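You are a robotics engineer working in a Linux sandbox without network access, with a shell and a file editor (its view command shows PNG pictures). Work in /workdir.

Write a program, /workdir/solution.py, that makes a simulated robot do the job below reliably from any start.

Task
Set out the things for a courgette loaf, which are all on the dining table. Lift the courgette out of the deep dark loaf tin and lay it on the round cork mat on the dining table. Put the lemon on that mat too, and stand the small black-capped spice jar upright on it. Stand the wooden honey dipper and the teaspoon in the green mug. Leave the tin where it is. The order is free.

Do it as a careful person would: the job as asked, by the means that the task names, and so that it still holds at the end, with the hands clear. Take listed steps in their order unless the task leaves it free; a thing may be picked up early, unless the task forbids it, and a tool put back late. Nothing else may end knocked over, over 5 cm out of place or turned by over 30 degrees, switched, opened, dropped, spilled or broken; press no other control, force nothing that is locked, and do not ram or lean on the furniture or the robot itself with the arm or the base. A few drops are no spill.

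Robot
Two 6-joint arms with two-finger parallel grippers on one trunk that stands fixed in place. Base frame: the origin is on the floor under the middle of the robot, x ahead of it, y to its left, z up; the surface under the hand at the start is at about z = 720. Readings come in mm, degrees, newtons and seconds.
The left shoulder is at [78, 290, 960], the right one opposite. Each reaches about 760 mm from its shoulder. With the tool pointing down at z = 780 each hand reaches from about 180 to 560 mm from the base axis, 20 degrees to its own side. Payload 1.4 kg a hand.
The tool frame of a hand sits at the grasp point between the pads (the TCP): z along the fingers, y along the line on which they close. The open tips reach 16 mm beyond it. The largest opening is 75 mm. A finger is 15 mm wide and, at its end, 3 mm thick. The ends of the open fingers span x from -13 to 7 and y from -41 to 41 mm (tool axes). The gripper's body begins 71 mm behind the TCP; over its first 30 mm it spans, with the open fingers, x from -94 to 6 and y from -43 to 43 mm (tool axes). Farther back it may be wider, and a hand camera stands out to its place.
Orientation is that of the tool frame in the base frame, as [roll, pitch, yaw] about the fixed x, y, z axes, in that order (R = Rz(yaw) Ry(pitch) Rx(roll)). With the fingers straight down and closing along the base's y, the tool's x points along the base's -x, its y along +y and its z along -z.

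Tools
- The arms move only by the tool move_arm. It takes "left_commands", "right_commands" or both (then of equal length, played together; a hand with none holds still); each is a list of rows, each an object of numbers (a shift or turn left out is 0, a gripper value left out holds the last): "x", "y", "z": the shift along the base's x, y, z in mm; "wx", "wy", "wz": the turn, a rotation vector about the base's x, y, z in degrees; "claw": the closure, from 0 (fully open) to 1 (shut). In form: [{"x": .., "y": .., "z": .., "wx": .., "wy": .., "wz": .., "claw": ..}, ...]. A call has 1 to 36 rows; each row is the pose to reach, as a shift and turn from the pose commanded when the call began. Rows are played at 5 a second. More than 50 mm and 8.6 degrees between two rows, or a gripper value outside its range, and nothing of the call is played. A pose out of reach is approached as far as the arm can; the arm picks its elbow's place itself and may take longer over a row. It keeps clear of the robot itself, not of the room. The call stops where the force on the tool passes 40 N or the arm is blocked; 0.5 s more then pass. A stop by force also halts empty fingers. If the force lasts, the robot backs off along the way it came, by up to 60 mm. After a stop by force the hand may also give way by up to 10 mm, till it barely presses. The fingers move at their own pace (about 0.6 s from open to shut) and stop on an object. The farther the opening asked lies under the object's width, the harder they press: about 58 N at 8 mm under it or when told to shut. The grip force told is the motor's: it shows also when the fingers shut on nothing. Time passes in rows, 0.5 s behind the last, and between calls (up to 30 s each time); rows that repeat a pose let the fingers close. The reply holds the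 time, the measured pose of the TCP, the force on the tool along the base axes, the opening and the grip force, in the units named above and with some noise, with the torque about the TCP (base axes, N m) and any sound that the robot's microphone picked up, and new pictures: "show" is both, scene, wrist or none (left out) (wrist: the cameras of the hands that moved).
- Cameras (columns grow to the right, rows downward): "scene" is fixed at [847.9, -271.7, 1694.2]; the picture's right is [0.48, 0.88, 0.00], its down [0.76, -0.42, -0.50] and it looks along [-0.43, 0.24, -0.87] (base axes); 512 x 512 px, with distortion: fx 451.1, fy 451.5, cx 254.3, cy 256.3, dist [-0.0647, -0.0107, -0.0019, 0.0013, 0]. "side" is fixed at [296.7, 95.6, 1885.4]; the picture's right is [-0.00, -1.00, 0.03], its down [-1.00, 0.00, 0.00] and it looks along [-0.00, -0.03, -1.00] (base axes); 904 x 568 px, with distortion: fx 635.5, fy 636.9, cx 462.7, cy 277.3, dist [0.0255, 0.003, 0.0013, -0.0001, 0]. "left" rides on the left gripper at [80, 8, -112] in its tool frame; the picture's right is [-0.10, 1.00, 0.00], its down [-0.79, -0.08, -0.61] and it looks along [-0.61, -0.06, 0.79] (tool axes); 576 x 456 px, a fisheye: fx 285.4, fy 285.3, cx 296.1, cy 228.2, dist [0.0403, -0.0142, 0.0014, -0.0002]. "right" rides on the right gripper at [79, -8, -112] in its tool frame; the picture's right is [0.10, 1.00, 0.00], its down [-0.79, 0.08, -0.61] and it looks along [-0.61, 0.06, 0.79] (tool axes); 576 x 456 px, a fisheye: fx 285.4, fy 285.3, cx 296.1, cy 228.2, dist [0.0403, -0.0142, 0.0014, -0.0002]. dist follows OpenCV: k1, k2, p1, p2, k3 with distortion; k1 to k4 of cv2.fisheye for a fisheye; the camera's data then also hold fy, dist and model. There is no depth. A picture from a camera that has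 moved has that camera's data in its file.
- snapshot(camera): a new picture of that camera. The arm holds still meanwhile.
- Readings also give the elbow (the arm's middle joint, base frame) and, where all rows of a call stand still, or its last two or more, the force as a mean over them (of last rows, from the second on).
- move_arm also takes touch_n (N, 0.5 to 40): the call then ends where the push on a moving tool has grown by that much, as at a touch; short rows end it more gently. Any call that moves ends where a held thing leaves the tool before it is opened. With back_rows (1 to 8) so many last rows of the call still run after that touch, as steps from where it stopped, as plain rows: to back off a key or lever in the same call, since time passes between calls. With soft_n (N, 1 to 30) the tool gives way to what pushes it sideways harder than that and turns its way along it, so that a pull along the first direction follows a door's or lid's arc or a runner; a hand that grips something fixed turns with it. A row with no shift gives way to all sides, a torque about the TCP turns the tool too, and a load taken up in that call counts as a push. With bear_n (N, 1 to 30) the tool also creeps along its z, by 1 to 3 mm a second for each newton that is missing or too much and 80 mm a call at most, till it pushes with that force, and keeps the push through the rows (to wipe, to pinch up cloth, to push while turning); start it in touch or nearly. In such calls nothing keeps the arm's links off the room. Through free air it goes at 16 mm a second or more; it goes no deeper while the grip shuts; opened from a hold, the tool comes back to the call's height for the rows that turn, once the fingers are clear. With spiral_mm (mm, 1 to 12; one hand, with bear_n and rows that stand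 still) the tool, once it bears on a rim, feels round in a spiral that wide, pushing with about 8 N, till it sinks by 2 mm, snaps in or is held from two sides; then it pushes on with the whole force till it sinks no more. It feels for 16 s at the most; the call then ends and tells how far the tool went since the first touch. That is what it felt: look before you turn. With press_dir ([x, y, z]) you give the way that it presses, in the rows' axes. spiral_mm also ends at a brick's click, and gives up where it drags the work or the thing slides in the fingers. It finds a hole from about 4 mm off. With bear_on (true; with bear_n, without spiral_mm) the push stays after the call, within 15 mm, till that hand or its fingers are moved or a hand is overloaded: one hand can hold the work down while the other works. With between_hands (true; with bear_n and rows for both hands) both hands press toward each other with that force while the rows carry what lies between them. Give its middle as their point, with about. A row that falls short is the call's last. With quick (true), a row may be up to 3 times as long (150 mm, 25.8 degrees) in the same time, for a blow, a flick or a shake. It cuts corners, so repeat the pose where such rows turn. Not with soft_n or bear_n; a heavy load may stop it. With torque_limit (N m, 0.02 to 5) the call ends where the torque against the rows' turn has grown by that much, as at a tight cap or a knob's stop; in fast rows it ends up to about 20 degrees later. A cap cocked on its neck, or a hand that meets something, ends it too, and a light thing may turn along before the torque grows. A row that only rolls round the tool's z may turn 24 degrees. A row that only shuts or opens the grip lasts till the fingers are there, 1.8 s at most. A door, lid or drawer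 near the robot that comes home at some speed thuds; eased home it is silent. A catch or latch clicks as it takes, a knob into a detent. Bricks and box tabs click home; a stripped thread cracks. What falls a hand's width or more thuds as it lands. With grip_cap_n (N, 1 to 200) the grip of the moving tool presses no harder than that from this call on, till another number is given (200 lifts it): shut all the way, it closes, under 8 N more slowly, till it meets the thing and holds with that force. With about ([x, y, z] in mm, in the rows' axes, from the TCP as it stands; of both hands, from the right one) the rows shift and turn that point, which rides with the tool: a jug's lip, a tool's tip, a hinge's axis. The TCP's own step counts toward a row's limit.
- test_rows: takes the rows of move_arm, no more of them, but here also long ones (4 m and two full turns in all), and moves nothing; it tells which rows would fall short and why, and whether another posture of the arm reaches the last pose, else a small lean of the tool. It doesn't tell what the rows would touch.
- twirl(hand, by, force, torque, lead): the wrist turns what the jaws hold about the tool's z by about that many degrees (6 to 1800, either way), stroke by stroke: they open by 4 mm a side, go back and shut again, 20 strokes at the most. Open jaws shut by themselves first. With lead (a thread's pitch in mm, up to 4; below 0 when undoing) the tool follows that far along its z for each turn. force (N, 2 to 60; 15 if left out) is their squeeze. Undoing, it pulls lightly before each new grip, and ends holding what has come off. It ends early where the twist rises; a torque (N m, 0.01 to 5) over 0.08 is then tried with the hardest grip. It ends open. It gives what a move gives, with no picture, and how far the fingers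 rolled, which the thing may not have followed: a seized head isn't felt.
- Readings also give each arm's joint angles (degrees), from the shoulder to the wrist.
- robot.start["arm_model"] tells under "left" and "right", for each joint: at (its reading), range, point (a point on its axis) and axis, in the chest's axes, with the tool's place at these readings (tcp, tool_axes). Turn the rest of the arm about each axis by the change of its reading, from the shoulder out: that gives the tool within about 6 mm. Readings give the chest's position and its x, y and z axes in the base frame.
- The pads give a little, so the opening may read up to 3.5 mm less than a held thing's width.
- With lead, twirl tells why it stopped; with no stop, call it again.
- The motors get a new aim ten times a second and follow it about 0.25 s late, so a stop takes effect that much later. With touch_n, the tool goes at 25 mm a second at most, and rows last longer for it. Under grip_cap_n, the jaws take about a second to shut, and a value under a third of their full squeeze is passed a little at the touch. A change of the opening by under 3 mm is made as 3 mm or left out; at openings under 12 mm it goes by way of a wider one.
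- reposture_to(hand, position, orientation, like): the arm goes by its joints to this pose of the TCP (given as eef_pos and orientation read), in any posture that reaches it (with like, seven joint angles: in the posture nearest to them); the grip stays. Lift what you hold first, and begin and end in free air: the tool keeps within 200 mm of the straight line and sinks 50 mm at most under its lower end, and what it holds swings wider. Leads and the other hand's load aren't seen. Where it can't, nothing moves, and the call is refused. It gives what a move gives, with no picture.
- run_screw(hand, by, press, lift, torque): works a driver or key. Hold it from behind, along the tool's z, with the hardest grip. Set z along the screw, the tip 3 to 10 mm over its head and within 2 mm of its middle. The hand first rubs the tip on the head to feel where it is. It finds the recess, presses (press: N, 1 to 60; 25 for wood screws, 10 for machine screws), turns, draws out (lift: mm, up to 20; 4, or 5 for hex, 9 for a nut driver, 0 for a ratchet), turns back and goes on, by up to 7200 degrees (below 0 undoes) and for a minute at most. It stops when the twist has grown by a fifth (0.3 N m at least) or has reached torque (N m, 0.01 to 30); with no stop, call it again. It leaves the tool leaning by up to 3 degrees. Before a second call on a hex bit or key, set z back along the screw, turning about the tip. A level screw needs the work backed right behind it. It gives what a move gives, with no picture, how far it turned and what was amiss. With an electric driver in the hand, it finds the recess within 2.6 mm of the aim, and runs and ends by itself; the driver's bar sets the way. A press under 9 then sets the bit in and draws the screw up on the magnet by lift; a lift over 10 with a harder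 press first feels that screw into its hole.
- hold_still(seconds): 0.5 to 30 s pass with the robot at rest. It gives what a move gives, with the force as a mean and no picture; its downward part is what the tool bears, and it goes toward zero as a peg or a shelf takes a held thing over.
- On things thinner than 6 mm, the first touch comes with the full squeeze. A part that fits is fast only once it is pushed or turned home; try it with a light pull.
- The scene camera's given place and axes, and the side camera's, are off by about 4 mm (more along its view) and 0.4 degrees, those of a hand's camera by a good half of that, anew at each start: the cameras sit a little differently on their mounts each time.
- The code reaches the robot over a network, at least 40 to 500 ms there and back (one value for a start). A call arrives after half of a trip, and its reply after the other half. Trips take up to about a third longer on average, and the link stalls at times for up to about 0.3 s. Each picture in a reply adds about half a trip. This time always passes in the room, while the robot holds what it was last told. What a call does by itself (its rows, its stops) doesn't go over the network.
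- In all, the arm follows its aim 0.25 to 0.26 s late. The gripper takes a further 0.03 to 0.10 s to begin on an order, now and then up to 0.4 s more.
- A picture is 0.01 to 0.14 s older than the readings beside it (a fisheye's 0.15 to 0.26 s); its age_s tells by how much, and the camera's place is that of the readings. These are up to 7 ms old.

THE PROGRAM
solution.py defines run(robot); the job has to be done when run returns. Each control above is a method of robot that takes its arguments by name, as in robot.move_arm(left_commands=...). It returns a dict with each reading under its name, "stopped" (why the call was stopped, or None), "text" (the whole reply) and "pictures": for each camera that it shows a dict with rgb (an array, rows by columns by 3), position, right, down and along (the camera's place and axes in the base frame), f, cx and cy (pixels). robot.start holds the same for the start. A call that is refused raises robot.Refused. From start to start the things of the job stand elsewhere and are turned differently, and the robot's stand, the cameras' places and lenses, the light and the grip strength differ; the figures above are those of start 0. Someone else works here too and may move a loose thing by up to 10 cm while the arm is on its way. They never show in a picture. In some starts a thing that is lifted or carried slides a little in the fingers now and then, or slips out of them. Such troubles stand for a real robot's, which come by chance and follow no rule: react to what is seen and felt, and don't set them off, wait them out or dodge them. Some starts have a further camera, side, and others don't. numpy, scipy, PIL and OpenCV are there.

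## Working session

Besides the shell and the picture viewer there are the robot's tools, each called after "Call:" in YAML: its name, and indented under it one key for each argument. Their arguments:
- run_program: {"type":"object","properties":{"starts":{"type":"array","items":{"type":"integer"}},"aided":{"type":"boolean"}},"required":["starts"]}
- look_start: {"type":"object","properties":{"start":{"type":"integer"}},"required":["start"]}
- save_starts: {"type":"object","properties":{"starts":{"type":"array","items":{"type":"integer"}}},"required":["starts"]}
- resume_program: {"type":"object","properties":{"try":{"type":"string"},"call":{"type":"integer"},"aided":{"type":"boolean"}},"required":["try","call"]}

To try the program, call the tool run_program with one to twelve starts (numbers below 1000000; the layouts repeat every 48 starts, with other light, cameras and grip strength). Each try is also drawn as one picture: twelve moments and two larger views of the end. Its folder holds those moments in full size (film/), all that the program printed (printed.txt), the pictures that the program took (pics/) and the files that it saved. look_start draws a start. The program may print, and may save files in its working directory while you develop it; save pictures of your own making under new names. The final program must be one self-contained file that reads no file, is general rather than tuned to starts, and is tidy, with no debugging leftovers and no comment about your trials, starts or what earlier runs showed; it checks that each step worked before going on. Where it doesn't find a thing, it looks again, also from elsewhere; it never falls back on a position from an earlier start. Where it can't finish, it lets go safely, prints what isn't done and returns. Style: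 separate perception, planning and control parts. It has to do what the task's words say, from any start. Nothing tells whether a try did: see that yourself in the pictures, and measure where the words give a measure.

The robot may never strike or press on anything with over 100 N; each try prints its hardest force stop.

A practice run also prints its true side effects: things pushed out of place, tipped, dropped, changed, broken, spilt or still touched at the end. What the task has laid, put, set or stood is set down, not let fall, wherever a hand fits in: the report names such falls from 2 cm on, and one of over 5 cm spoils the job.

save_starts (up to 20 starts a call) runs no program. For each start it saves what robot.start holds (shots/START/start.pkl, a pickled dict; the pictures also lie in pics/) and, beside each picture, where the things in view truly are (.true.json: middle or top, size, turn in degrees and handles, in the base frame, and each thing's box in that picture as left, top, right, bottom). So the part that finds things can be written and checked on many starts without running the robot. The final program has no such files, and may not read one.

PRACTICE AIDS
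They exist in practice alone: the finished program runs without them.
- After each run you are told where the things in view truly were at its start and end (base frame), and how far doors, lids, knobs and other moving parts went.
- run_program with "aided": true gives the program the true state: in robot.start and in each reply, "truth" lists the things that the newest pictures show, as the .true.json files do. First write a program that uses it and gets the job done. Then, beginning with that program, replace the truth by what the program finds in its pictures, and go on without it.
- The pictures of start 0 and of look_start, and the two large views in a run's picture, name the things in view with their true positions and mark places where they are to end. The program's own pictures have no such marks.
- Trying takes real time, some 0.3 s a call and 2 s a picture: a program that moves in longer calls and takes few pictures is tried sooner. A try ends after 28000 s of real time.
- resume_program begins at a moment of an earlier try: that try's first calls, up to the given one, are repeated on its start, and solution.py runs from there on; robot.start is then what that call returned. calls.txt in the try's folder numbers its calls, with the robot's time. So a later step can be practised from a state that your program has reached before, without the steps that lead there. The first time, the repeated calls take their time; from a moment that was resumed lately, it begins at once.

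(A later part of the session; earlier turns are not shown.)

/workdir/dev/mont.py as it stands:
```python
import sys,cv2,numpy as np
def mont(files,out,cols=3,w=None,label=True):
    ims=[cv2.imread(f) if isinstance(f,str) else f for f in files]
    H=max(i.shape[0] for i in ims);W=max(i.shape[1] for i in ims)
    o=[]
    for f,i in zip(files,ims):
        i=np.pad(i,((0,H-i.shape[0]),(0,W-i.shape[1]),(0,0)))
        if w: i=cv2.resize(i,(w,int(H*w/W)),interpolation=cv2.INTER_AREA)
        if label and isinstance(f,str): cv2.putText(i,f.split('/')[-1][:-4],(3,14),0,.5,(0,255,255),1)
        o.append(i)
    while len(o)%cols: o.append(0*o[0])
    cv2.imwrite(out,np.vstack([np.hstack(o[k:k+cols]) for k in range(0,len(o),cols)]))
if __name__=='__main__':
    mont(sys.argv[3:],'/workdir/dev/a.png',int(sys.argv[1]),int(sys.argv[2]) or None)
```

```bash
cd /workdir/dev; cat parts/p3_control.py parts/p4_job.py
```

```text
# ----------------------------------------------------------------------------
# Control
# ----------------------------------------------------------------------------

MOST_ROWS = 36
# Paces: the most that the tool shifts, that it turns and that a joint turns in one row.
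FREE_PACE, LOADED_PACE, NEAR_PACE = (42.0, 7.5, 12.0), (30.0, 6.5, 9.0), (11.0, 3.5, 2.0)
FRICTION = np.array([0.1, 0.05, 0.1, 0.15, 0.1, 0.1])
FRICTION_PER_NM = np.array([0.0, 0.055, 0.08, 0.1, 0.1, 0.0])
ON_THE_TABLE = {"bear_n": 3, "press_dir": [0, 0, -1]}


class Setback(Exception):
    """A step did not work as planned."""


class Arm:
    """Drives one arm and its gripper. Poses and joint angles are the true ones,
    as far as the calibration knows them."""

    def __init__(self, robot, side, calibration):
        self.robot = robot
        self.side = side
        self.calibration = calibration
        self.reply = robot.start
        self.lag = np.zeros(6)
        self.load = None
        self.slipped = False

    @property
    def reading(self):
        axes = Rotation.from_euler("xyz", self.reply[f"{self.side}_orientation"], degrees=True).as_matrix()
        return Pose(np.array(self.reply[f"{self.side}_eef_pos"], float), axes)

    @property
    def motors(self):
        angles, mirror = self.reply[f"{self.side}_joint angles"], -SIDE[self.side]
        coarse = np.array([mirror * angles[0], angles[1], angles[3], angles[4],
                           mirror * (angles[5] - 90), mirror * angles[6]])
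        fine = NOMINAL[self.side].joints(self.reading)
        return fine if (np.abs(fine - coarse) < 1).all() else coarse

    @property
    def joint_error(self):
        return self.calibration.joint_error(self.side, self.motors)

    @property
    def joints(self):
        return self.motors + self.joint_error

    @property
    def linkage(self):
        return self.calibration.linkage(self.side)

    @property
    def tool(self):
        return self.linkage.tool(self.joints)

    @property
    def opening(self):
        return self.reply[f"{self.side}_gripper_width"]

    def _call(self, rows, **options):
        try:
            self.reply = self.robot.move_arm(**{f"{self.side}_commands": rows}, **options)
        except self.robot.Refused as refusal:
            raise Setback(f"a move was refused: {refusal}") from refusal
        if self.reply["stopped"]:
            self.slipped |= "left the tool" in self.reply["stopped"]
            raise Setback(f"a move was stopped: {self.reply['stopped']}")

    def _friction(self, motors):
        """The angles by which the joints trail their commands."""
        return FRICTION + FRICTION_PER_NM * np.abs(NOMINAL[self.side].torques(motors, 0.0))

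    def _play(self, commands, opening=None, pressing=False):
        """Plays joint commands. In free air the lag behind them can only be friction's."""
        claw = {} if opening is None else {"claw": float(np.clip(1 - opening / FULL_OPENING, 0, 1))}
        while len(commands):
            origin, poses = NOMINAL[self.side].tool(self.motors + self.lag), NOMINAL[self.side].tool(commands)
            steps = np.hstack([poses.p - origin.p, rotation_vector(poses.R @ origin.R.T)])[:MOST_ROWS]
            count = np.append(length(steps[:, 3:]) < 160, False).argmin()
            self.lag = np.zeros(6)
            self._call([dict(zip(("x", "y", "z", "wx", "wy", "wz"), step.tolist()), **claw) for step in steps[:count]])
            most = np.inf if pressing else self._friction(self.motors) + 0.3
            self.lag, commands = np.clip(commands[count - 1] - self.motors, -most, most), commands[count:]
            if length(self.reading.p - poses.p[count - 1]) > 60:
                raise Setback("the arm fell short of its aim")

    def follow(self, path, pace=None, opening=None, pressing=False):
        """Follows joint angles, with a soft start and stop. Each joint's command leads by its friction."""
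        pace = pace or (FREE_PACE if self.load is None else LOADED_PACE)
        path = np.array([q - self.calibration.joint_error(self.side, q - self.joint_error) for q in path])
        path[0], lags = self.motors, [self.lag]
        for before, after in zip(path, path[1:]):
            band = self._friction(after)
            lags.append(np.clip(lags[-1] + 3 * (after - before), np.minimum(-band, lags[-1]), np.maximum(band, lags[-1])))
        path = path + lags
        poses = NOMINAL[self.side].tool(path)
        steps = [length(np.diff(poses.p, axis=0)), length(rotation_vector(poses.R[1:] @ transposed(poses.R[:-1]))),
                 np.abs(np.diff(path, axis=0)).max(1)]
        progress = np.append(0, np.cumsum((np.transpose(steps) / pace).max(1) + 1e-6))
        rows = np.arange(int(np.ceil(progress[-1])) + 2)
        speeds = np.minimum(np.minimum(rows, rows[::-1]) + 0.5, 2)
        moments = progress[-1] * np.cumsum(speeds) / speeds.sum()
        self._play(np.column_stack([np.interp(moments, progress, q) for q in path.T]), opening, pressing)

    def straight(self, goal, opening=None, pressing=False):
        path = self.linkage.joints(self.tool.towards(goal, np.linspace(0, 1, 9)))
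        path = path[np.isfinite(path).all(1)]
        if len(path) < 7:
            raise Setback("a pose is out of reach")
        self.follow(path, NEAR_PACE, opening, pressing)

    def settle(self, goal, within):
        """Goes straight to a pose and corrects what friction leaves."""
        for attempt in range(6):
            self.straight(goal)
            miss = length(goal.p - self.tool.p)
            if miss < within + 0.6 * attempt:
                break
            if attempt and miss > 10:
                raise Setback("something holds the hand back")

    def land(self, goal):
        """Sinks through a pose, step by step, till what the hand holds bears it up."""
        self.straight(goal.shifted(28 * Z))
        for height in np.arange(21, -30, -7):
            before = self.tool.p[2]
            self.straight(goal.shifted(height * Z), pressing=True)
            if self.tool.p[2] > max(goal.p[2] + height + 4, before - 3):
                return self.relax()
        raise Setback("nothing bears it up")

    def relax(self):
        """Takes back what the command lies beyond the arm."""
        self._play(self.motors[None])

    def bear_down(self):
        """Sets the fingertips lightly on the table."""
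        self._call([{"z": 0.0}] * 6, **ON_THE_TABLE)

    def grip(self, force, on_the_table=False):
        """Shuts the fingers, which they do slowly under a small force."""
        self.slipped = False
        rows = [{"claw": 1.0}] * (14 if force < 8 else 8)
        self._call(rows, grip_cap_n=force, **(ON_THE_TABLE if on_the_table else {}))

    def open(self, opening):
        self._call([{"claw": 1 - opening / FULL_OPENING}] * 2)


# ----------------------------------------------------------------------------
# The job
# ----------------------------------------------------------------------------

# The things in the order of work, each with the arm that is tried first.
USUAL_SIDE = {"courgette": "right", "lemon": "right", "jar": "right", "dipper": "left", "spoon": "left"}
OTHER_SIDE = {"left": "right", "right": "left"}
GRIP_FORCE = {"courgette": 16, "lemon": 10, "jar": 20, "dipper": 15, "spoon": 7}
HELD_WIDTH = {"courgette": (28, 54), "lemon": (42, 72), "jar": (30, 52), "dipper": (3, 16), "spoon": (0.4, 16)}
MASS = {"courgette": 0.25, "lemon": 0.11, "jar": 0.1, "dipper": 0.02, "spoon": 0.02}
SURVEY = {"left": [(540, 260), (400, 60), (270, 200)], "right": [(500, -160), (470, 60), (270, -20)]}
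OUTSKIRTS = [(380, 330), (650, 120), (350, -260), (650, -200), (560, -420), (230, 100)]
PARKED = np.array([60.0, -5, 95, 80, 0, 0])
ROUNDS, ATTEMPTS = 3, 4


class Job:
    def __init__(self, robot):
        self.robot = robot
        self.calibration = Calibration()
        self.arms = {side: Arm(robot, side, self.calibration) for side in SIDE}
        self.scene = Scene(self.calibration)
        self.missing = set()

    # Looking

    def view(self, name):
        """A new view of a camera, and whether the camera's place could be checked in it."""
        camera = Camera(self.robot.snapshot(camera=name)["pictures"][name])
        others = [(arm.linkage, arm.joints, arm.opening) for arm in self.arms.values() if arm.side != name]
        if name == "scene":
            hidden = arms_mask(self.calibration.scene_camera(camera), others)
            if self.calibration.map is None:
                self.calibration.take_map(camera, hidden)
            return View(name, self.calibration.scene_camera(camera), hidden, self.calibration), True
        arm = self.arms[name]
        hidden = (hand_mask(self.calibration.mounted(name, camera, arm.motors), arm.opening)
                  | arms_mask(self.calibration.hand_camera(name, camera, arm.motors), others))
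        checked = self.calibration.register(name, camera, arm.motors, hidden)
        return View(name, self.calibration.hand_camera(name, camera, arm.motors), hidden, self.calibration), checked

    def look(self, *names):
        views = [self.view(name)[0] for name in names]
        loads = [arm.load.moved(arm.tool) for arm in self.arms.values() if arm.load]
        self.scene.update(views, *loads)
        return views

    def survey(self):
        """Looks over the table with every camera, which also shows where the hands truly are."""
        self.park_both()
        views = [self.view("scene")]
        for arm in self.arms.values():
            for xy in SURVEY[arm.side]:
                with suppress(Setback):
                    self.visit(arm, np.array([*xy, TABLE_Z]), 340)
                    views.append(self.view(arm.side))
        self.scene.update([view for view, checked in views if checked])

    def find(self, name):
        """Looks for a thing from ever other places, till it is seen. Tells whether it was."""
        thing, lines = self.scene.things.get(name), []
        targets = [thing.centre] * 3 if thing else []
        targets += [np.array([*xy, TABLE_Z]) for xy in SURVEY["left"] + SURVEY["right"] + OUTSKIRTS]
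        for count, target in enumerate(targets):
            if self.scene.is_sure(name) or name in self.missing:
                break
            with suppress(Setback):
                if count == 2:
                    self.park_both()
                    self.look("scene")
                if not self.scene.is_sure(name):
                    arm = self.arms["left" if target[1] > 30 else "right"]
                    self.visit(arm, target, 400 if name == "tin" else 270, avoid=lines[-2:])
                    lines.append(target - self.look(arm.side, "scene")[0].camera.pose.p)
        if not self.scene.is_sure(name):
            self.missing.add(name)
        return self.scene.is_sure(name)

    # Moving

    def planner(self, arm):
        other = self.arms[OTHER_SIDE[arm.side]]
        elbow, wrist, tool = other.linkage.frames(other.joints)
        parts = [Capsule(other.linkage.base.p, elbow, 60), Capsule(elbow, wrist.p, 60),
                 Capsule(wrist.p, tool.p, 60), Capsule(*tool.place(np.array([[-75.0, 0, -90], [80, 0, -120]])), 45)]
        return Planner(arm.linkage, arm.joint_error, self.scene, parts)

    def travel(self, arm, goal, opening=FULL_OPENING):
        opening = arm.opening if arm.load else opening
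        path = self.planner(arm).path(arm.joints, goal, max(arm.opening, opening), arm.load)
        if path is None:
            raise Setback("there is no free way")
        arm.follow(path, opening=None if arm.load else opening)

    def draw_back(self, arm, name=None):
        arm.straight(self.planner(arm).way_out(arm.joints, arm.opening, name))

    def park(self, arm):
        goal = PARKED * [SIDE[arm.side], 1, 1, 1, 1, 1]
        for _ in range(3):
            if length(goal - arm.motors) < 6:
                return
            try:
                self.travel(arm, goal + arm.joint_error)
            except Setback:
                with suppress(Setback):
                    self.draw_back(arm)

    def park_both(self):
        for arm in self.arms.values():
            self.park(arm)

    def visit(self, arm, target, distance, **wishes):
        self.park(self.arms[OTHER_SIDE[arm.side]])
        q = self.planner(arm).viewpoint(arm.joints, target, distance, **wishes)
        if q is None:
            raise Setback("there is no viewpoint")
        self.travel(arm, q)

    # Taking

    def choose(self, name):
        """An arm and a grasp that get the thing to its goal, else such as get it to a better place."""
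        thing = self.scene.things[name]
        for spots in (Planner.goal_spots, Planner.spots_on_table):
            for side in (USUAL_SIDE[name], OTHER_SIDE[USUAL_SIDE[name]]):
                self.park(self.arms[OTHER_SIDE[side]])
                planner = self.planner(self.arms[side])
                grasp, _, _ = planner.pick_and_place(thing, planner.grasps(thing), spots(planner, thing))
                if grasp is not None:
                    return self.arms[side], grasp
        return None, None

    def aim_anew(self, arm, name, grasp):
        """Looks at the thing from where the hand is and adapts the grasp to what is seen."""
        before = self.scene.things[name]
        self.look(arm.side)
        seen = self.scene.things[name]
        if not self.scene.is_sure(name) or length(seen.ends() - before.ends()).max() > 18:
            raise Setback("it isn't where it was")
        grasp = self.planner(arm).regrasp(grasp, before, seen)
        if grasp is None:
            raise Setback("there is no room for the hand")
        return grasp

    def take(self, arm, name, grasp):
        """Picks a thing up. Returns the spot from which it came."""
        self.travel(arm, arm.linkage.joints(grasp.backed(HOVER)), grasp.opening)
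        above = 5 * Z * (name in UTENSILS)
        for back in (30, 0):
            grasp = self.aim_anew(arm, name, grasp)
            arm.settle(grasp.backed(back).shifted(above), 2.5)
        grasp = self.aim_anew(arm, name, grasp)
        if length(grasp.tool.p + above - arm.tool.p) > 4:
            arm.settle(grasp.tool.shifted(above), 2.5)
        if name in UTENSILS:
            arm.bear_down()
        if arm.tool.p[2] > grasp.tool.p[2] + 8:
            raise Setback("the fingers don't get down to it")
        arm.grip(GRIP_FORCE[name], on_the_table=name in UTENSILS)
        if not HELD_WIDTH[name][0] < arm.opening < HELD_WIDTH[name][1]:
            raise Setback("the fingers didn't get it")
        drift = (grasp.tool.p - arm.tool.p) @ arm.tool.R * [1, 0, 1]
        arm.load = Thing.at(name, grasp.hold.inverse().shifted(drift))
        self.calibration.load[arm.side] = MASS[name]
        self.scene.take(name)
        origin = Spot(arm.tool * arm.load.frame(), grasp.lift, 0.0)
        with suppress(Setback):
            arm.settle(arm.tool.shifted(grasp.lift), 6)
        return origin

    # Putting

    @staticmethod
    def holds(arm):
        return not arm.slipped and arm.opening > HELD_WIDTH["spoon"][0]

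    def check_load(self, arm):
        """Makes sure that the thing is still in the hand, and looks how it sits there."""
        if not self.holds(arm):
            raise Setback("it slipped from the fingers")
        views = self.look(arm.side, "scene")
        if arm.load.name in UTENSILS:
            arm.load = self.scene.fit_load(arm.load, arm.tool, views)

    def go_above(self, arm, spot):
        self.travel(arm, arm.linkage.joints((spot.frame * arm.load.frame().inverse()).shifted(spot.entry)))

    def lay_down(self, arm, spot):
        self.go_above(arm, spot)
        before = dict(self.scene.things)
        self.check_load(arm)
        if any(length(thing.centre - before.get(name, thing).centre) > 20 for name, thing in self.scene.things.items()):
            raise Setback("something has been moved")
        arm.land(spot.frame * arm.load.frame().inverse())

    def stand_in_mug(self, arm, spot):
        planned = self.scene.things["mug"].centre
        self.go_above(arm, spot)
        for stage, depths in enumerate([(0, 0.55), (1,)]):
            before = arm.load
            self.check_load(arm)
            shift = self.scene.things["mug"].centre - planned
            if not self.scene.is_sure("mug") or length(shift) > 12:
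                raise Setback("the mug isn't where it was")
            if length(arm.load.ends() - before.ends()).max() > 12:
                raise Setback("it has moved in the fingers")
            tool = spot.frame.shifted(shift) * arm.load.frame().inverse()
            if stage == 0:
                arm.settle(tool.shifted(spot.entry), 2.5)
                arm.straight(tool.shifted(0.55 * spot.entry))
            else:
                arm.straight(tool, pressing=True)
        if arm.load.moved(arm.tool).lowest() > MUG_FLOOR + 38:
            raise Setback("something is in its way in the mug")
        arm.relax()

    def deliver(self, arm, origin):
        """Sets the load down at its goal; failing that on the table, or where it came from."""
        for spots in [Planner.goal_spots] * 3 + [Planner.spots_on_table] * 2 + [None] * 2:
            into_mug = spots is Planner.goal_spots and arm.load.name in UTENSILS
            try:
                self.check_load(arm)
                if into_mug and not self.scene.is_sure("mug"):
                    self.park(arm)
                    continue
                planner = self.planner(arm)
                spot = planner.place(arm.load, arm.joints, spots(planner, arm.load)) if spots else origin
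                if spot is not None:
                    return (self.stand_in_mug if into_mug else self.lay_down)(arm, spot)
            except Setback:
                if not self.holds(arm):
                    raise
                with suppress(Setback):
                    rise = (MUG_RIM + 12 + SLIDE if into_mug else MAT_Z + LIFT) - arm.load.moved(arm.tool).lowest()
                    arm.straight(arm.tool.shifted(max(rise, 0) * Z))
        load = arm.load.moved(arm.tool)
        arm.land(arm.tool.shifted((self.scene.support(load) - load.lowest()) * Z))

    def let_go(self, arm, name):
        if arm.load:
            self.scene.release(arm.load.moved(arm.tool))
            arm.load, self.calibration.load[arm.side] = None, 0.0
        with suppress(Setback):
            if arm.opening < release_opening(name) - 3:
                arm.open(release_opening(name))
            self.draw_back(arm, name)

    # The whole

    def set_out(self, name):
        """Brings one thing to its goal, and looks whether it is there."""
        for _ in range(ATTEMPTS):
            for other in WEIGHTS:
                self.find(other)
            needed = [name, "mug"] if name in UTENSILS else [name]
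            if self.scene.is_done(name) or not all(map(self.scene.is_sure, needed)):
                return
            arm, grasp = self.choose(name)
            if arm is None:
                return
            try:
                self.deliver(arm, self.take(arm, name, grasp))
                self.let_go(arm, name)
                if name not in UTENSILS:
                    self.look(arm.side, "scene")
            except Setback:
                self.let_go(arm, name)
                self.scene.doubted.add(name)
        self.find(name)

    def run(self):
        self.survey()
        for _ in range(ROUNDS):
            self.missing.clear()
            for name in USUAL_SIDE:
                self.set_out(name)
            self.park_both()
            self.look("scene")
            undone = [name for name in USUAL_SIDE if not self.scene.is_done(name)]
            if not undone:
                return
        print("Not done:", ", ".join(undone))


def run(robot):
    Job(robot).run()
```

```bash
cd /workdir/dev; cat parts/z_log.py; cat vw.py data.py
```

```text
import pickle, time, functools, traceback
np.set_printoptions(precision=1, suppress=True, linewidth=200)
_plain_run, _plain_view, _LOG = run, Job.view, []
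_TRUTH, _CALLS, _START, _LINES, _JOB, _NEW = [None, 0], [], [None], [], [None], {}
_NAMES = {'courgette': 'courgette', 'round place mat': 'mat', 'lemon': 'lemon', 'jar of cinnamon': 'jar', 'honey dipper': 'dipper',
          'stoneware mug': 'mug', 'teaspoon': 'spoon', 'loaf tin': 'tin', 'orange': 'orange'}


def _log(*words, loud=False):
    line = f'c{_TRUTH[1]} v{len(_LOG) - 1} ' + ' '.join(str(round(w, 1) if isinstance(w, float) else w) for w in words)
    _LINES.append(line)
    if loud:
        print(line[:160])


def _logged_view(self, name):
    _JOB[0] = self
    view, checked = _plain_view(self, name)
    camera = view.camera
    _LOG.append(dict(name=name, rgb=camera.rgb, p=camera.pose.p, R=camera.pose.R, focal=camera.focal, middle=camera.middle, dist=camera.dist,
                     fisheye=camera.fisheye, hidden=np.packbits(view.hidden), truth=_TRUTH[0], look=self.scene.looks, call=_TRUTH[1],
                     mat=self.calibration.part('mat').copy(), table=self.calibration.part('table').copy(), registered=_NEW.pop('registered', None),
                     things={n: dict(vars(t)) for n, t in self.scene.things.items()}, doubted=set(self.scene.doubted), unseen=set(self.scene.unseen),
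                     arms={s: dict(q=a.joints, base=self.calibration.part((s, 'base')).copy(), opening=a.opening,
                                   load=a.load and dict(vars(a.load))) for s, a in self.arms.items()}))
    _NEW.update({_NAMES[t['name']]: (len(_LOG), t) for t in _TRUTH[0] or []})
    return view, checked


Job.view = _logged_view


def _after(cls, name, report):
    plain = getattr(cls, name)

    @functools.wraps(plain)
    def hooked(self, *a, **k):
        result = plain(self, *a, **k)
        report(self, result, *a, **k)
        return result
    setattr(cls, name, hooked)


def _true(name):
    """The newest truth in the calibration's frame."""
    if name in _NEW and _NEW[name][0] >= len(_LOG) - 1:
        t = _NEW[name][1]
        mat = [t for t in _START[0]['truth'] if 'mat' in t['name']][0]['centre'][:2]
        return t, np.array(t['centre']) + np.append(_JOB[0].calibration.part('mat') - mat, 0)
    return None, None


def _load_report(job, _, arm):
    t, centre = _true(arm.load.name)
    th = arm.load.moved(arm.tool)
    _log('  load', arm.load.name, arm.load.centre, arm.load.axis * 100, 'width', arm.opening, 'z', th.lowest(), th.highest(),
         *(('| off', (centre - th.centre) @ arm.tool.R, 'yaw', t['yaw'], float(azimuth(th.axis)), 'tilt', t['tilt'],
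            float(np.degrees(np.arcsin(th.axis[2]))), t['foot_top_z']) if t else ()))


def _things_report(job, _, *names):
    words = []
    for name, th in job.scene.things.items():
        t, centre = _true(name)
        if t and name != 'mat':
            off = centre - th.centre - (19.5 * heading(t['yaw']) if name == 'mug' else 0)
            yaw = 0 if name in ('jar', 'orange') else float(t['yaw'] - azimuth(th.across if name == 'mug' else th.axis) + 180) % 360 - 180
            if name in ('tin', 'lemon'):
                yaw = (yaw + 90) % 180 - 90
            if name in ('lemon',):
                off = off + 3.5 * heading(t['yaw'])
            if job.scene.in_mug(th):
                words += [name + '(mug)', off, round(yaw)] if length(off) > 10 else []
            elif length(off) > 4 or abs(yaw) > 5:
                words += [name, off, round(yaw)]
    _log('  look', *names, *(('doubted', sorted(job.scene.doubted)) if job.scene.doubted else ()), *(('unseen', sorted(job.scene.unseen)) if job.scene.unseen else ()), *words)


_after(Calibration, 'register', lambda c, ok, *a: _NEW.update(registered=ok) or ok or _log('  no registration'))
_after(Arm, 'settle', lambda arm, _, goal, *a: _log('  miss', goal.p - arm.tool.p))
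_after(Arm, 'land', lambda arm, ok, goal: _log('  landed', ok, arm.tool.p - goal.p, arm.reply[arm.side + '_contact_force']))
_after(Arm, 'grip', lambda arm, *a, **k: _log('  gripped', arm.opening, arm.reply[arm.side + '_finger_force']))
_after(Job, 'visit', lambda job, _, arm, target, *a, **k: _log('  visit', arm.side, target))
_after(Job, 'survey', _things_report)
_after(Job, 'stand_in_mug', lambda job, _, arm, spot: _log('  stood', arm.load.moved(arm.tool).centre - spot.frame.p, arm.reply[arm.side + '_contact_force']))
_after(Planner, 'pick_and_place', lambda p, r, thing, g, s: _log(thing.name, p.linkage.side, 'grasps', len(g), 'spots', len(s), 'cost', float(r[2]),
       *(() if r[0] is None else ('hold', r[0].hold.p, 'axis', r[0].hold.R[0] * 100, 'open', float(r[0].opening)))))
_after(Planner, 'place', lambda p, r, load, q, s: _log('  place', len(s), *(('none',) if r is None else (r.frame.p, r.frame.R[:, 0] * 100))))
_after(Job, 'check_load', _load_report)
_after(Job, 'look', _things_report)
Setback.__init__ = lambda self, why: (Exception.__init__(self, why), _log('SETBACK', why, loud=True))[0]


class _Spy:
    def __init__(self, robot):
        self._robot = robot

    def __getattr__(self, key):
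        value = getattr(self._robot, key)
        if key not in ('snapshot', 'move_arm', 'hold_still'):
            return value

        def call(**arguments):
            reply = value(**arguments)
            _TRUTH[1] += 1
            _CALLS.append((key, arguments, {k: ({c: {a: b for a, b in p.items() if a != 'rgb'} for c, p in v.items()} if k == 'pictures' and v else v) for k, v in reply.items()}))
            if key == 'snapshot':
                _TRUTH[0] = reply.get('truth')
            for line in reply.get('text', '').splitlines():
                if key != 'snapshot' and not line.startswith(('left', 'right', 'time_s', 'chest', 'truth')):
                    _log('  says', line[:300])
            return reply
        return call


def run(robot):
    began = time.process_time()
    _START[0] = robot.start
    try:
        _plain_run(_Spy(robot))
    except Exception:
        _log(traceback.format_exc())
        print(traceback.format_exc()[-400:])
    finally:
        print('calls', _TRUTH[1], 'views', len(_LOG), 'cpu', round(time.process_time() - began))
        open('log.txt', 'w').write('\n'.join(_LINES) + '\n')
        pickle.dump((robot.start, _CALLS), open('calls.pkl', 'wb'))
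        pickle.dump(_LOG, open('views.pkl', 'wb'))
import pickle,numpy as np,cv2,sys,time
from mont import mont
np.set_printoptions(precision=1,suppress=True,linewidth=200)
def parts(*names): return ''.join(open('/workdir/dev/parts/'+[f for f in __import__('os').listdir('/workdir/dev/parts') if f.startswith(n)][0]).read() for n in names)
def views(run): return pickle.load(open(f'/workdir/runs/{run}/views.pkl','rb'))
def calls(run): return pickle.load(open(f'/workdir/runs/{run}/calls.pkl','rb'))
def rd(r,h):
    from scipy.spatial.transform import Rotation
    return np.array(r[h+'_eef_pos']),Rotation.from_euler('xyz',r[h+'_orientation'],degrees=True).as_matrix()
def camera_of(v,G):
    c=G['Camera'].__new__(G['Camera']); c.rgb=v['rgb']; c.pose=G['Pose'](v['p'],v['R']); c.focal,c.middle,c.dist,c.fisheye=v['focal'],v['middle'],v['dist'],v['fisheye']; return c
def hidden_of(v): return np.unpackbits(v['hidden'])[:v['rgb'][...,0].size].reshape(v['rgb'].shape[:2])>0
def crop(v,px,r,size):
    im=np.pad(v['rgb'][:,:,::-1],((r,r),(r,r),(0,0))); x,y=np.clip(np.rint(px).astype(int),0,np.array(v['rgb'].shape[1::-1])-1)
    return cv2.resize(im[y:y+2*r,x:x+2*r],(size,size),interpolation=cv2.INTER_CUBIC)
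"""Labelled views for perception work."""
from vw import *
import glob,os
NAMES={'courgette':'courgette','round place mat':'mat','lemon':'lemon','jar of cinnamon':'jar','honey dipper':'dipper','stoneware mug':'mug','teaspoon':'spoon','loaf tin':'tin','orange':'orange'}
RUNS=sorted([os.path.basename(d) for d in glob.glob('/workdir/runs/01[01]_*')],key=lambda d:int(d.split('start')[1]))
def labelled(run,G):
    """views with v['true'] = {name: Thing} for things at rest on a level surface, v['other'] = names held or in mug"""
    V=views(run); st,C=calls(run); known={NAMES[t['name']]:t for t in st['truth']}; mat0=np.array(known['mat']['centre'][:2])
    heading,standing,lying=G['heading'],G['standing'],G['lying']
    for v in V:
        known.update({NAMES[t['name']]:t for t in v['truth']}); shift=np.append(v['mat']-mat0,0)
        held=[a['load']['name'] for a in v['arms'].values() if a['load']]; v['true']={}; v['other']={}; v['listed']=[NAMES[t['name']] for t in v['truth']]; v['held']=held
        for n,t in known.items():
            c=np.array(t['centre'])+shift; z=720 if t['foot_top_z'][0]<722 else 724 if n=='courgette' and c[1]>-60 else 726
            if n in held or n in('spoon','dipper') and t['foot_top_z'][1]>770 or c[2]<700: v['other'][n]=(c,t)
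            elif n=='mug': v['true'][n]=standing(n,c-19.5*heading(t['yaw']),t['yaw'])
            elif n in('mat','orange') or n=='jar' and t['tilt']<20: v['true'][n]=standing(n,c,0.0,z)
            else: v['true'][n]=lying(n,c,t['yaw'],z)
        v['true'].setdefault('tin',lying('tin',v['true']['mat'].centre[:2]+[-140,340],-90.))
        v['true'].setdefault('orange',standing('orange',v['true']['tin'].centre[:2]+[330,-60]))
        v['cam']=camera_of(v,G); v['hid']=hidden_of(v)
    return V
```

```bash
cd /workdir/runs; ls | tail -30; cat 013_start16/log.txt | cut -c1-260
```

```text
011_start15
011_start16
011_start17
011_start18
011_start19
011_start20
011_start21
011_start22
011_start3
011_start6
012_start1
012_start13
012_start14
012_start16
012_start19
012_start22
012_start3
012_start5
013_start1
013_start12
013_start14
013_start16
013_start17
013_start18
013_start19
013_start21
013_start22
013_start3
013_start5
013_start6
c4 v0   visit left [540. 260. 720.]
c6 v1   visit left [400.  60. 720.]
c8 v2   visit left [270. 200. 720.]
c11 v3   visit right [ 500. -160.  720.]
c13 v4   visit right [470.  60. 720.]
c15 v5   visit right [270. -20. 720.]
c16 v6   look mug [1.2 0.1 0. ] 116
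c16 v6 courgette right grasps 237 spots 760 cost 4.3 hold [-4.9 -0.   2.3] axis [ 93.   -0.  -36.6] open 59.7
c18 v6   no registration
c18 v7   look right mug [0.3 0.6 0. ] 116
c20 v7   miss [-0.4 -1.2  2.2]
c21 v7   no registration
c21 v8   look right mug [0.  0.9 0. ] 116
c23 v8   miss [-0.4 -0.8  0.2]
c24 v8   no registration
c24 v9   look right mug [-0.1  1.   0. ] 116
c25 v9   gripped 42.0 10.6
c27 v9   miss [-0.   1.5  3.9]
c29 v11   look right scene mug [-0.5  0.2  0. ] 116
c29 v11   load courgette [ 5.8  0.  -0.1] [ 93.   -0.  -36.6] width 42.0 z 814.1 861.1 | off [-3.2  2.2  0.8] yaw -90.0 -90.3 tilt 2 0.8 [813.0, 865.0]
c29 v11   place 760 [ 560.9 -299.7  749.5] [-96.6 -25.9   0. ]
c32 v13   look right scene mug [-0.5  0.1  0. ] 117
c32 v13   load courgette [ 5.8  0.  -0.1] [ 93.   -0.  -36.6] width 42.0 z 761.8 809.0 | off [-1.5  1.8 -2.1] yaw -165.0 -165.2 tilt 1 1.8 [766.0, 815.0]
c40 v13   landed None [ 0.5  1.3 -4.3] [5.1, -0.3, -1.3]
c44 v15   look right scene mug [-0.6 -0.1  0. ] 115
c44 v15 lemon right grasps 500 spots 1030 cost 0.7 hold [-6.3 -0.1 -2.7] axis [-99.5  -0.    9.6] open 75.0
c46 v16   look right mug [-0.7 -0.1  0. ] 115
c47 v16   miss [ 1.4  0.8 -0.5]
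c48 v17   look right mug [-0.8 -0.1  0. ] 115
c49 v17   miss [ 0.3  1.1 -0.7]
c50 v18   look right mug [-1.  -0.1  0. ] 115
c51 v18   gripped 55.6 6.5
c52 v18   miss [0.4 1.2 1.1]
c54 v20   look right scene mug [-1.1  0.1  0. ] 113
c54 v20   load lemon [-5.3  0.  -1.9] [-99.5  -0.    9.6] width 55.6 z 763.9 821.5 | off [1.5 2.2 0.5] yaw 87.0 81.7 tilt 0 0.2 [763.0, 820.0]
c54 v20   place 1028 [ 488.1 -180.   754.8] [50.  86.6  0. ]
c57 v22   look right scene mug [-0.9  0.2  0. ] 112
c57 v22   load lemon [-5.3  0.  -1.9] [-99.5  -0.    9.6] width 55.6 z 771.2 828.8 | off [2.6 1.9 0.7] yaw 65.0 60.1 tilt 0 -0.0 [770.0, 828.0]
c64 v22   landed None [-0.5  1.1 -0.3] [-4.5, -1.8, -0.3]
c68 v24   look right scene mug [-0.9  0.   0. ] 111
c68 v24 jar right grasps 134 spots 816 cost 0.2 hold [-8.5 -3.9  2.7] axis [-52.7  -0.  -85. ] open 74.8
c70 v25   look right mug [-0.7 -0.4  0. ] 110 jar [111.6 -13.2  -0.5] 0 lemon [-5.1 -1.5 -0.8] -7
c70 v25 SETBACK it isn't where it was
c73 v25   visit left [510.6  31.2 762.5]
c75 v27   look left scene mug [-0.7 -0.1  0. ] 110 lemon [-4.9 -1.5 -0.8] -7
c76 v27 jar right grasps 422 spots 888 cost 0.5 hold [-7.8 -3.5 -0.3] axis [-64.5  -0.  -76.4] open 74.8
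c78 v28   look right mug [-0.1 -0.3  0. ] 110 dipper [-2.   0.1  3.5] 0 lemon [-5.  -1.6 -0.8] -7
c79 v28   miss [-1.  -0.   0.3]
c80 v29   look right mug [ 0.4 -0.5  0. ] 110 dipper [-2.   0.1  3.5] 0 lemon [-5.  -1.6 -0.8] -7
c81 v29   miss [ 0.1  0.1 -1.1]
c82 v30   look right mug [ 0.5 -0.5  0. ] 110 dipper [-2.   0.1  3.5] 0 lemon [-5.  -1.6 -0.8] -7
c83 v30   gripped 43.2 17.2
c85 v30   miss [ 1.  -0.  -0.6]
c87 v32   look right scene mug [-0.1 -0.2  0. ] 112 dipper [-2.2  0.   3.5] 0 lemon [-5.  -1.6 -0.8] -7
c87 v32   load jar [-7.3  0.  -3.7] [-64.5  -0.  -76.4] width 43.2 z 764.1 849.4 | off [0.2 1.6 0.8] yaw 175.0 29.0 tilt 0 89.4 [763.0, 848.0]
c87 v32   place 912 [ 608.2 -156.   768.5] [  0.   0. 100.]
c90 v34   look right scene mug [ 0. -0.  0.] 111 dipper [-2.1  0.1  3.5] 0 lemon [-4.6 -2.2 -0.8] -6
c90 v34   load jar [-7.3  0.  -3.7] [-64.5  -0.  -76.4] width 43.2 z 767.2 852.9 | off [-0.9  2.4  2.2] yaw 172.0 -5.6 tilt 1 88.9 [766.0, 852.0]
c97 v34   landed None [3.1 0.4 3.6] [6.3, 1.8, -2.9]
c101 v36   look right scene mug [-0.1 -0.3  0. ] 111 dipper [-2.   0.3  3.5] 0 lemon [-4.1 -2.5 -0.8] -6
c102 v36 dipper left grasps 500 spots 6912 cost 3.3 hold [-38.7  -0.3  10.4] axis [-98.2  -0.   19. ] open 36.2
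c104 v37   look left mug [-0.1 -0.2  0. ] 111 dipper [-2.5  0.8  3.5] -1 lemon [-4.1 -2.5 -0.8] -6
c105 v37   miss [-0.3  0.7  0.7]
c106 v38   look left mug [-0.1 -0.2  0. ] 111 dipper [-2.3  0.3  3.5] -1 lemon [-4.1 -2.5 -0.8] -6
c107 v38   miss [-1.   1.2 -0.2]
c108 v39   look left mug [-0.1 -0.2  0. ] 111 lemon [-4.1 -2.4 -0.8] -6
c110 v39   gripped 7.2 38.6
c112 v39   miss [-0.9 -0.7 -1.6]
c114 v41   look left scene mug [-0.2  0.2  0. ] 112 lemon [-4.1 -2.4 -0.8] -6
c114 v41   load dipper [-26.7   0.   16.7] [-98.2  -0.   19. ] width 6.8 z 765.7 792.3 | off [ 1.9 -2.3 -0.9] yaw 19.0 18.9 tilt 2 5.2 [761.0, 791.0]
c114 v41   place 6912 [614.3 180.8 801.9] [  0.   37.5 -92.7]
c117 v43   look left scene mug [-0.3  0.4  0. ] 113 lemon [-4.1 -2.4 -0.8] -6
c117 v43   load dipper [-26.7   0.   16.7] [-98.2  -0.   19. ] width 6.8 z 834.8 965.8 | off [ 1.1 -2.8 -1. ] yaw 84.0 90.3 tilt 76 -67.7 [831.0, 974.0]
c119 v43   miss [-0.2 -0.4  0.9]
c122 v45   look left scene mug [-0.3  0.4  0. ] 112 lemon [-4.2 -2.4 -0.8] -6
c122 v45   load dipper [-26.7   0.   16.7] [-98.2  -0.   19. ] width 6.8 z 796.1 927.5 | off [ 1.2 -2.8  0.2] yaw 82.0 89.1 tilt 76 -68.1 [792.0, 935.0]
c124 v45   stood [-1.3 -0.3  0.4] [-5.2, -2.2, 1.9]
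c127 v45   visit left [622.5 173.2 788.7]
c129 v47   look left scene mug [-0.3  0.   0. ] 113 lemon [-4.2 -2.4 -0.8] -6
c129 v47 spoon left grasps 500 spots 6912 cost 3.1 hold [-25.4  -1.4  11.4] axis [99.9 -0.  -3.3] open 38.8
c132 v48   look left mug [-0.4  0.1  0. ] 113 lemon [-4.2 -2.3 -0.8] -6
c133 v48   miss [-0.9  0.3 -0.4]
c134 v48   no registration
c134 v49   look left mug [-0.4  0.1  0. ] 113 lemon [-4.2 -2.3 -0.8] -6
c136 v49   miss [-0.9  1.5  0.1]
c137 v49   no registration
c137 v50   look left mug [-0.4  0.1  0. ] 113 spoon [1.4 4.9 0.3] -1 lemon [-4.2 -2.3 -0.8] -6
c139 v50   gripped 2.0 9.8
c141 v50   miss [ 0.5 -1.3  1. ]
c142 v50   no registration
c143 v52   look left scene mug [-0.4  0.1  0. ] 112 lemon [-4.2 -2.3 -0.8] -6
c143 v52   load spoon [30.9 -0.  10. ] [99.9 -0.  -3.3] width 2.4 z 762.4 783.9 | off [ 1.3  3.6 15.4] yaw 83.0 91.2 tilt 83 -0.8 [719.0, 789.0]
c143 v52   place 6912 [641.3 188.2 801.9] [-18.7  32.4 -92.7]
c146 v54   look left scene mug [-0.4  0.1  0. ] 112 lemon [-4.4 -2.1 -0.8] -6
c146 v54   load spoon [30.9 -0.  10. ] [99.9 -0.  -3.3] width 2.4 z 834.5 965.3 | off [ 0.5  2.3 17.6] yaw 67.0 121.3 tilt 101 -67.1 [822.0, 964.0]
c147 v54   miss [ 0.5 -0.5  2.2]
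c150 v56   look left scene mug [-0.5 -0.1  0. ] 112 lemon [-4.4 -1.8 -0.8] -4
c150 v56   load spoon [30.9 -0.  10. ] [99.9 -0.  -3.3] width 2.4 z 811.9 945.6 | off [-0.2  2.5 13.9] yaw 68.0 111.1 tilt 104 -70.7 [804.0, 946.0]
c151 v56   says heard: thud
c151 v56   says stopped in row 5 (left hand): the held thing left the tool; the commanded pose is now the measured one
c151 v56 SETBACK a move was stopped: stopped in row 5 (left hand): the held thing left the tool; the commanded pose is now the measured one
c154 v56   visit left [637.3 176.9 789.4]
c156 v58   look left scene doubted ['dipper'] mug [0.1 0.1 0. ] 110 lemon [-4.4 -1.8 -0.8] -5
c156 v58 spoon left grasps 15 spots 6912 cost inf
c158 v58 spoon right grasps 0 spots 6912 cost inf
c158 v58 spoon left grasps 40 spots 1700 cost 14.2 hold [-15.4   2.8  10.4] axis [ 70.7   0.  -70.7] open 29.6
c160 v59   look left doubted ['dipper'] mug [-0.1  0.4  0. ] 110 lemon [-4.4 -1.7 -0.8] -5
c161 v59   miss [-1.3  0.7 -1.9]
c162 v60   look left doubted ['dipper'] mug [-0.1  0.4  0. ] 110 lemon [-4.4 -1.7 -0.8] -5
c163 v60   miss [ 0.6 -0.6 -0.8]
c164 v60   no registration
c164 v61   look left doubted ['dipper'] mug [-0.1  0.4  0. ] 110 lemon [-4.4 -1.7 -0.8] -5
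c166 v61   gripped 0.0 13.1
c166 v61 SETBACK the fingers didn't get it
c169 v61   visit left [618.9 170.7 792. ]
c171 v63   look left scene mug [-0.6 -0.4  0. ] 111 lemon [-4.4 -1.9 -0.8] -5
c171 v63 spoon left grasps 500 spots 6912 cost 7.6 hold [-26.5   4.1  12.9] axis [99.4  0.  11.4] open 24.9
c173 v64   look left mug [-0.5 -0.4  0. ] 109 lemon [-4.4 -1.9 -0.8] -5
c175 v64   miss [-0.9 -0.   0.6]
c176 v65   look left mug [-0.5 -0.4  0. ] 109 lemon [-4.4 -1.9 -0.8] -5
c177 v65   miss [1.4 0.5 1.7]
c178 v66   look left mug [-0.5 -0.4  0. ] 109 lemon [-4.4 -1.9 -0.8] -5
c180 v66   gripped 1.6 35.1
c182 v66   miss [ 1.8 -0.1  2.9]
c184 v68   look left scene mug [-0.3 -0.6  0. ] 107 lemon [-4.4 -1.9 -0.8] -5
c184 v68   load spoon [21.6  0.  12.1] [99.4  0.  11.4] width 1.6 z 764.7 786.1 | off [ 5.4 -2.7  0.5] yaw 59.0 47.1 tilt 73 0.7 [751.0, 789.0]
c184 v68   place 6912 [639.8 191.3 803.9] [-14.6  25.3 -95.6]
c187 v70   look left scene mug [-0.3 -0.5  0. ] 106 lemon [-4.7 -1.7 -0.8] -7
c187 v70   load spoon [21.6  0.  12.1] [99.4  0.  11.4] width 1.6 z 833.7 968.6 | off [ 4.5 -3.3  1.3] yaw 151.0 120.3 tilt 95 -72.4 [825.0, 966.0]
c189 v70   miss [-0.5 -0.9 -0.8]
c192 v72   look left scene mug [-0.4 -0.5  0. ] 107 lemon [-3.8 -1.1 -0.8] -3
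c192 v72   load spoon [21.6  0.  12.1] [99.4  0.  11.4] width 1.6 z 790.5 925.8 | off [ 4.8 -3.1  0.9] yaw 152.0 121.2 tilt 96 -73.0 [782.0, 923.0]
c194 v72   stood [-0.5 -0.   0.5] [2.6, 0.7, -0.3]
c197 v72   visit left [637.2 176.9 789.7]
c199 v74   look left scene doubted ['spoon'] unseen ['spoon'] mug [ 0.1 -0.6  0. ] 107 lemon [-3.8 -1.3 -0.8] -4
c200 v74   visit left [637.2 176.9 789.7]
c202 v76   look left scene doubted ['spoon'] unseen ['spoon'] mug [ 0.2 -0.5  0. ] 105 lemon [-3.8 -1.6 -0.8] -5
c205 v77   look scene doubted ['spoon'] unseen ['spoon'] mug [ 0.1 -0.4  0. ] 104 lemon [-3.8 -1.8 -0.8] -6
c206 v77   visit left [637.2 176.9 789.7]
c208 v79   look left scene doubted ['spoon'] unseen ['spoon'] mug [-0.2 -0.2  0. ] 104 lemon [-3.9 -1.8 -0.8] -5 dipper(mug) [-8.  -6.1  0.1] 35
c209 v79   visit left [540. 260. 720.]
c211 v81   look left scene doubted ['spoon'] unseen ['spoon'] tin [4.4 0.4 0. ] 0 mug [-0.2 -0.1  0. ] 103 lemon [-4.  -1.8 -0.8] -5 dipper(mug) [-7.2  7.9 -7.9] 6 spoon(mug) [ 4.1  9.2 -0.7] 42
c212 v81   visit left [400.  60. 720.]
c214 v83   look left scene doubted ['spoon'] unseen ['spoon'] mug [-0.3  0.1  0. ] 103 lemon [-4.1 -1.8 -0.8] -5 dipper(mug) [-7.4  8.1 -7.9] 6 spoon(mug) [ 3.9  9.3 -0.7] 42
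c215 v83   visit left [270. 200. 720.]
c217 v85   look left scene doubted ['spoon'] unseen ['spoon'] mug [-0.4  0.1  0. ] 103 lemon [-4.1 -1.9 -0.8] -5 dipper(mug) [-7.5  8.1 -7.9] 6 spoon(mug) [ 3.9  9.3 -0.7] 42
c219 v85   visit right [ 500. -160.  720.]
c221 v87   look right scene doubted ['spoon'] unseen ['spoon'] mug [-0.5  0.1  0. ] 102 dipper(mug) [-7.5  8.1 -7.9] 6 spoon(mug) [ 3.8  9.4 -0.7] 42
c223 v87   visit left [470.  60. 720.]
c225 v89   look left scene doubted ['spoon'] unseen ['spoon'] mug [-0.5  0.3  0. ] 102 dipper(mug) [-7.6  8.2 -7.9] 6 spoon(mug) [ 3.8  9.5 -0.7] 42
c227 v89   visit right [270. -20. 720.]
c229 v91   look right scene doubted ['spoon'] unseen ['spoon'] mug [-0.6  0.3  0. ] 102 dipper(mug) [-7.6  8.2 -7.9] 6 spoon(mug) [ 3.7  9.5 -0.7] 42
c231 v91   visit left [380. 330. 720.]
c233 v93   look left scene doubted ['spoon'] unseen ['spoon'] mug [-0.6  0.2  0. ] 102 dipper(mug) [-7.6  8.2 -7.9] 6 spoon(mug) [ 3.7  9.4 -0.7] 42
c234 v93   visit left [650. 120. 720.]
c236 v95   look left scene doubted ['spoon'] unseen ['spoon'] mug [-0.4 -0.3  0. ] 101 dipper(mug) [-7.5  7.6 -7.9] 6
c239 v95   visit right [ 350. -260.  720.]
c241 v97   look right scene doubted ['spoon'] unseen ['spoon'] mug [-0.5 -0.2  0. ] 100 dipper(mug) [-7.6  7.7 -7.9] 6
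c242 v97   visit right [ 650. -200.  720.]
c244 v99   look right scene doubted ['spoon'] unseen ['spoon'] mug [-0.6 -0.2  0. ] 100 dipper(mug) [-7.6  7.7 -7.9] 6
c245 v99   visit right [ 560. -420.  720.]
c247 v101   look right scene doubted ['spoon'] unseen ['spoon'] mug [-0.7 -0.1  0. ] 100 dipper(mug) [-7.8  7.8 -7.9] 6
c249 v101   visit left [230. 100. 720.]
c251 v103   look left scene doubted ['spoon'] unseen ['spoon'] mug [-0.7 -0.   0. ] 100 dipper(mug) [-7.8  7.9 -7.9] 6
c253 v104   look scene doubted ['spoon'] unseen ['spoon'] mug [-0.7 -0.   0. ] 100 dipper(mug) [-7.7  8.  -7.9] 6
c254 v104   visit left [637.2 176.5 789.7]
c256 v106   look left scene doubted ['spoon'] unseen ['spoon'] tin [4.9 0.9 0. ] -1 mug [-0.4 -0.   0. ] 104
c257 v106   visit left [637.2 176.5 789.7]
c259 v108   look left scene doubted ['spoon'] unseen ['spoon'] tin [5.6 1.  0. ] 0 mug [-0.3 -0.2  0. ] 103
c261 v109   look scene doubted ['spoon'] unseen ['spoon'] tin [5.  1.6 0. ] 0 mug [-0.3 -0.1  0. ] 103
c262 v109   visit left [637.2 176.5 789.7]
c264 v111   look left scene doubted ['spoon'] unseen ['spoon'] tin [5.7 0.7 0. ] 0 mug [-0.   0.3  0. ] 104 spoon(mug) [ 4.3  9.6 -0.7] 42
c265 v111   visit left [540. 260. 720.]
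c267 v113   look left scene doubted ['spoon'] unseen ['spoon'] tin [5.7 0.7 0. ] 0 mug [-0.3  0.5  0. ] 104 spoon(mug) [ 3.9  9.8 -0.7] 42
c268 v113   visit left [400.  60. 720.]
c270 v115   look left scene doubted ['spoon'] unseen ['spoon'] tin [5.3 1.  0. ] 0 mug [-0.4  0.5  0. ] 104 spoon(mug) [ 3.9  9.7 -0.7] 42
c271 v115   visit left [270. 200. 720.]
c273 v117   look left scene doubted ['spoon'] unseen ['spoon'] tin [5.4 1.1 0. ] 0 mug [-0.4  0.5  0. ] 103 lemon [-3.5 -1.6 -0.8] -5 spoon(mug) [ 3.8  9.7 -0.7] 42
c275 v117   visit right [ 500. -160.  720.]
c277 v119   look right scene doubted ['spoon'] unseen ['spoon'] tin [4.6 1.4 0. ] -1 mug [-0.5  0.5  0. ] 103 lemon [-2.5 -0.6 -0.8] 8 spoon(mug) [ 3.8  9.7 -0.7] 42
c279 v119   visit left [470.  60. 720.]
c281 v121   look left scene doubted ['spoon'] unseen ['spoon'] mug [-0.5  0.5  0. ] 102 lemon [-2.7 -0.5 -0.8] 5 spoon(mug) [ 3.8  9.7 -0.7] 42
c283 v121   visit right [270. -20. 720.]
c285 v123   look right scene doubted ['spoon'] unseen ['spoon'] mug [-0.6  0.5  0. ] 102 spoon(mug) [ 3.7  9.7 -0.7] 42
c287 v123   visit left [380. 330. 720.]
c289 v125   look left scene doubted ['spoon'] unseen ['spoon'] mug [-0.5  0.2  0. ] 102 spoon(mug) [ 3.7  9.4 -0.7] 42
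c290 v125   visit left [650. 120. 720.]
c292 v127   look left scene doubted ['spoon'] unseen ['spoon'] mug [-0.5  0.1  0. ] 102 spoon(mug) [ 3.7  9.3 -0.7] 42
c294 v127   visit right [ 350. -260.  720.]
c296 v129   look right scene doubted ['spoon'] unseen ['spoon'] mug [-0.5  0.1  0. ] 102 spoon(mug) [ 3.7  9.3 -0.7] 42
c297 v129   visit right [ 650. -200.  720.]
c299 v131   look right scene doubted ['spoon'] unseen ['spoon'] mug [-0.5  0.1  0. ] 102 spoon(mug) [ 3.8  9.3 -0.7] 42
c300 v131   visit right [ 560. -420.  720.]
c302 v133   look right scene doubted ['spoon'] unseen ['spoon'] mug [-0.4  0.   0. ] 102 spoon(mug) [ 3.9  9.2 -0.7] 42
c304 v133   visit left [230. 100. 720.]
c306 v135   look left scene doubted ['spoon'] unseen ['spoon'] mug [-0.4 -0.   0. ] 102 spoon(mug) [ 3.9  9.2 -0.7] 42
c308 v136   look scene doubted ['spoon'] unseen ['spoon'] mug [-0.4  0.   0. ] 101 spoon(mug) [ 3.8  9.3 -0.7] 42
c309 v136   visit left [637.  176.3 789.7]
c311 v138   look left scene doubted ['spoon'] unseen ['spoon'] tin [5.5 0.8 0. ] 0 mug [-0.4 -0.1  0. ] 104
c312 v138   visit left [637.  176.3 789.7]
c314 v140   look left scene doubted ['spoon'] unseen ['spoon'] tin [4.  0.7 0. ] 0 mug [-0.5 -0.3  0. ] 104
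c316 v141   look scene doubted ['spoon'] unseen ['spoon'] tin [4.1 0.7 0. ] 0 mug [-0.5 -0.2  0. ] 103 lemon [-3.3 -1.3 -0.8] -5
c317 v141   visit left [637.  176.3 789.7]
c319 v143   look left scene doubted ['spoon'] unseen ['spoon'] mug [-0.2 -0.   0. ] 103 spoon(mug) [ 4.   9.2 -0.7] 42
c320 v143   visit left [540. 260. 720.]
c322 v145   look left scene mug [-0.4  0.4  0. ] 102 lemon [-3.6 -1.6 -0.8] -5
c325 v146   look scene mug [-0.4  0.4  0. ] 102 lemon [-3.6 -1.8 -0.8] -6
```

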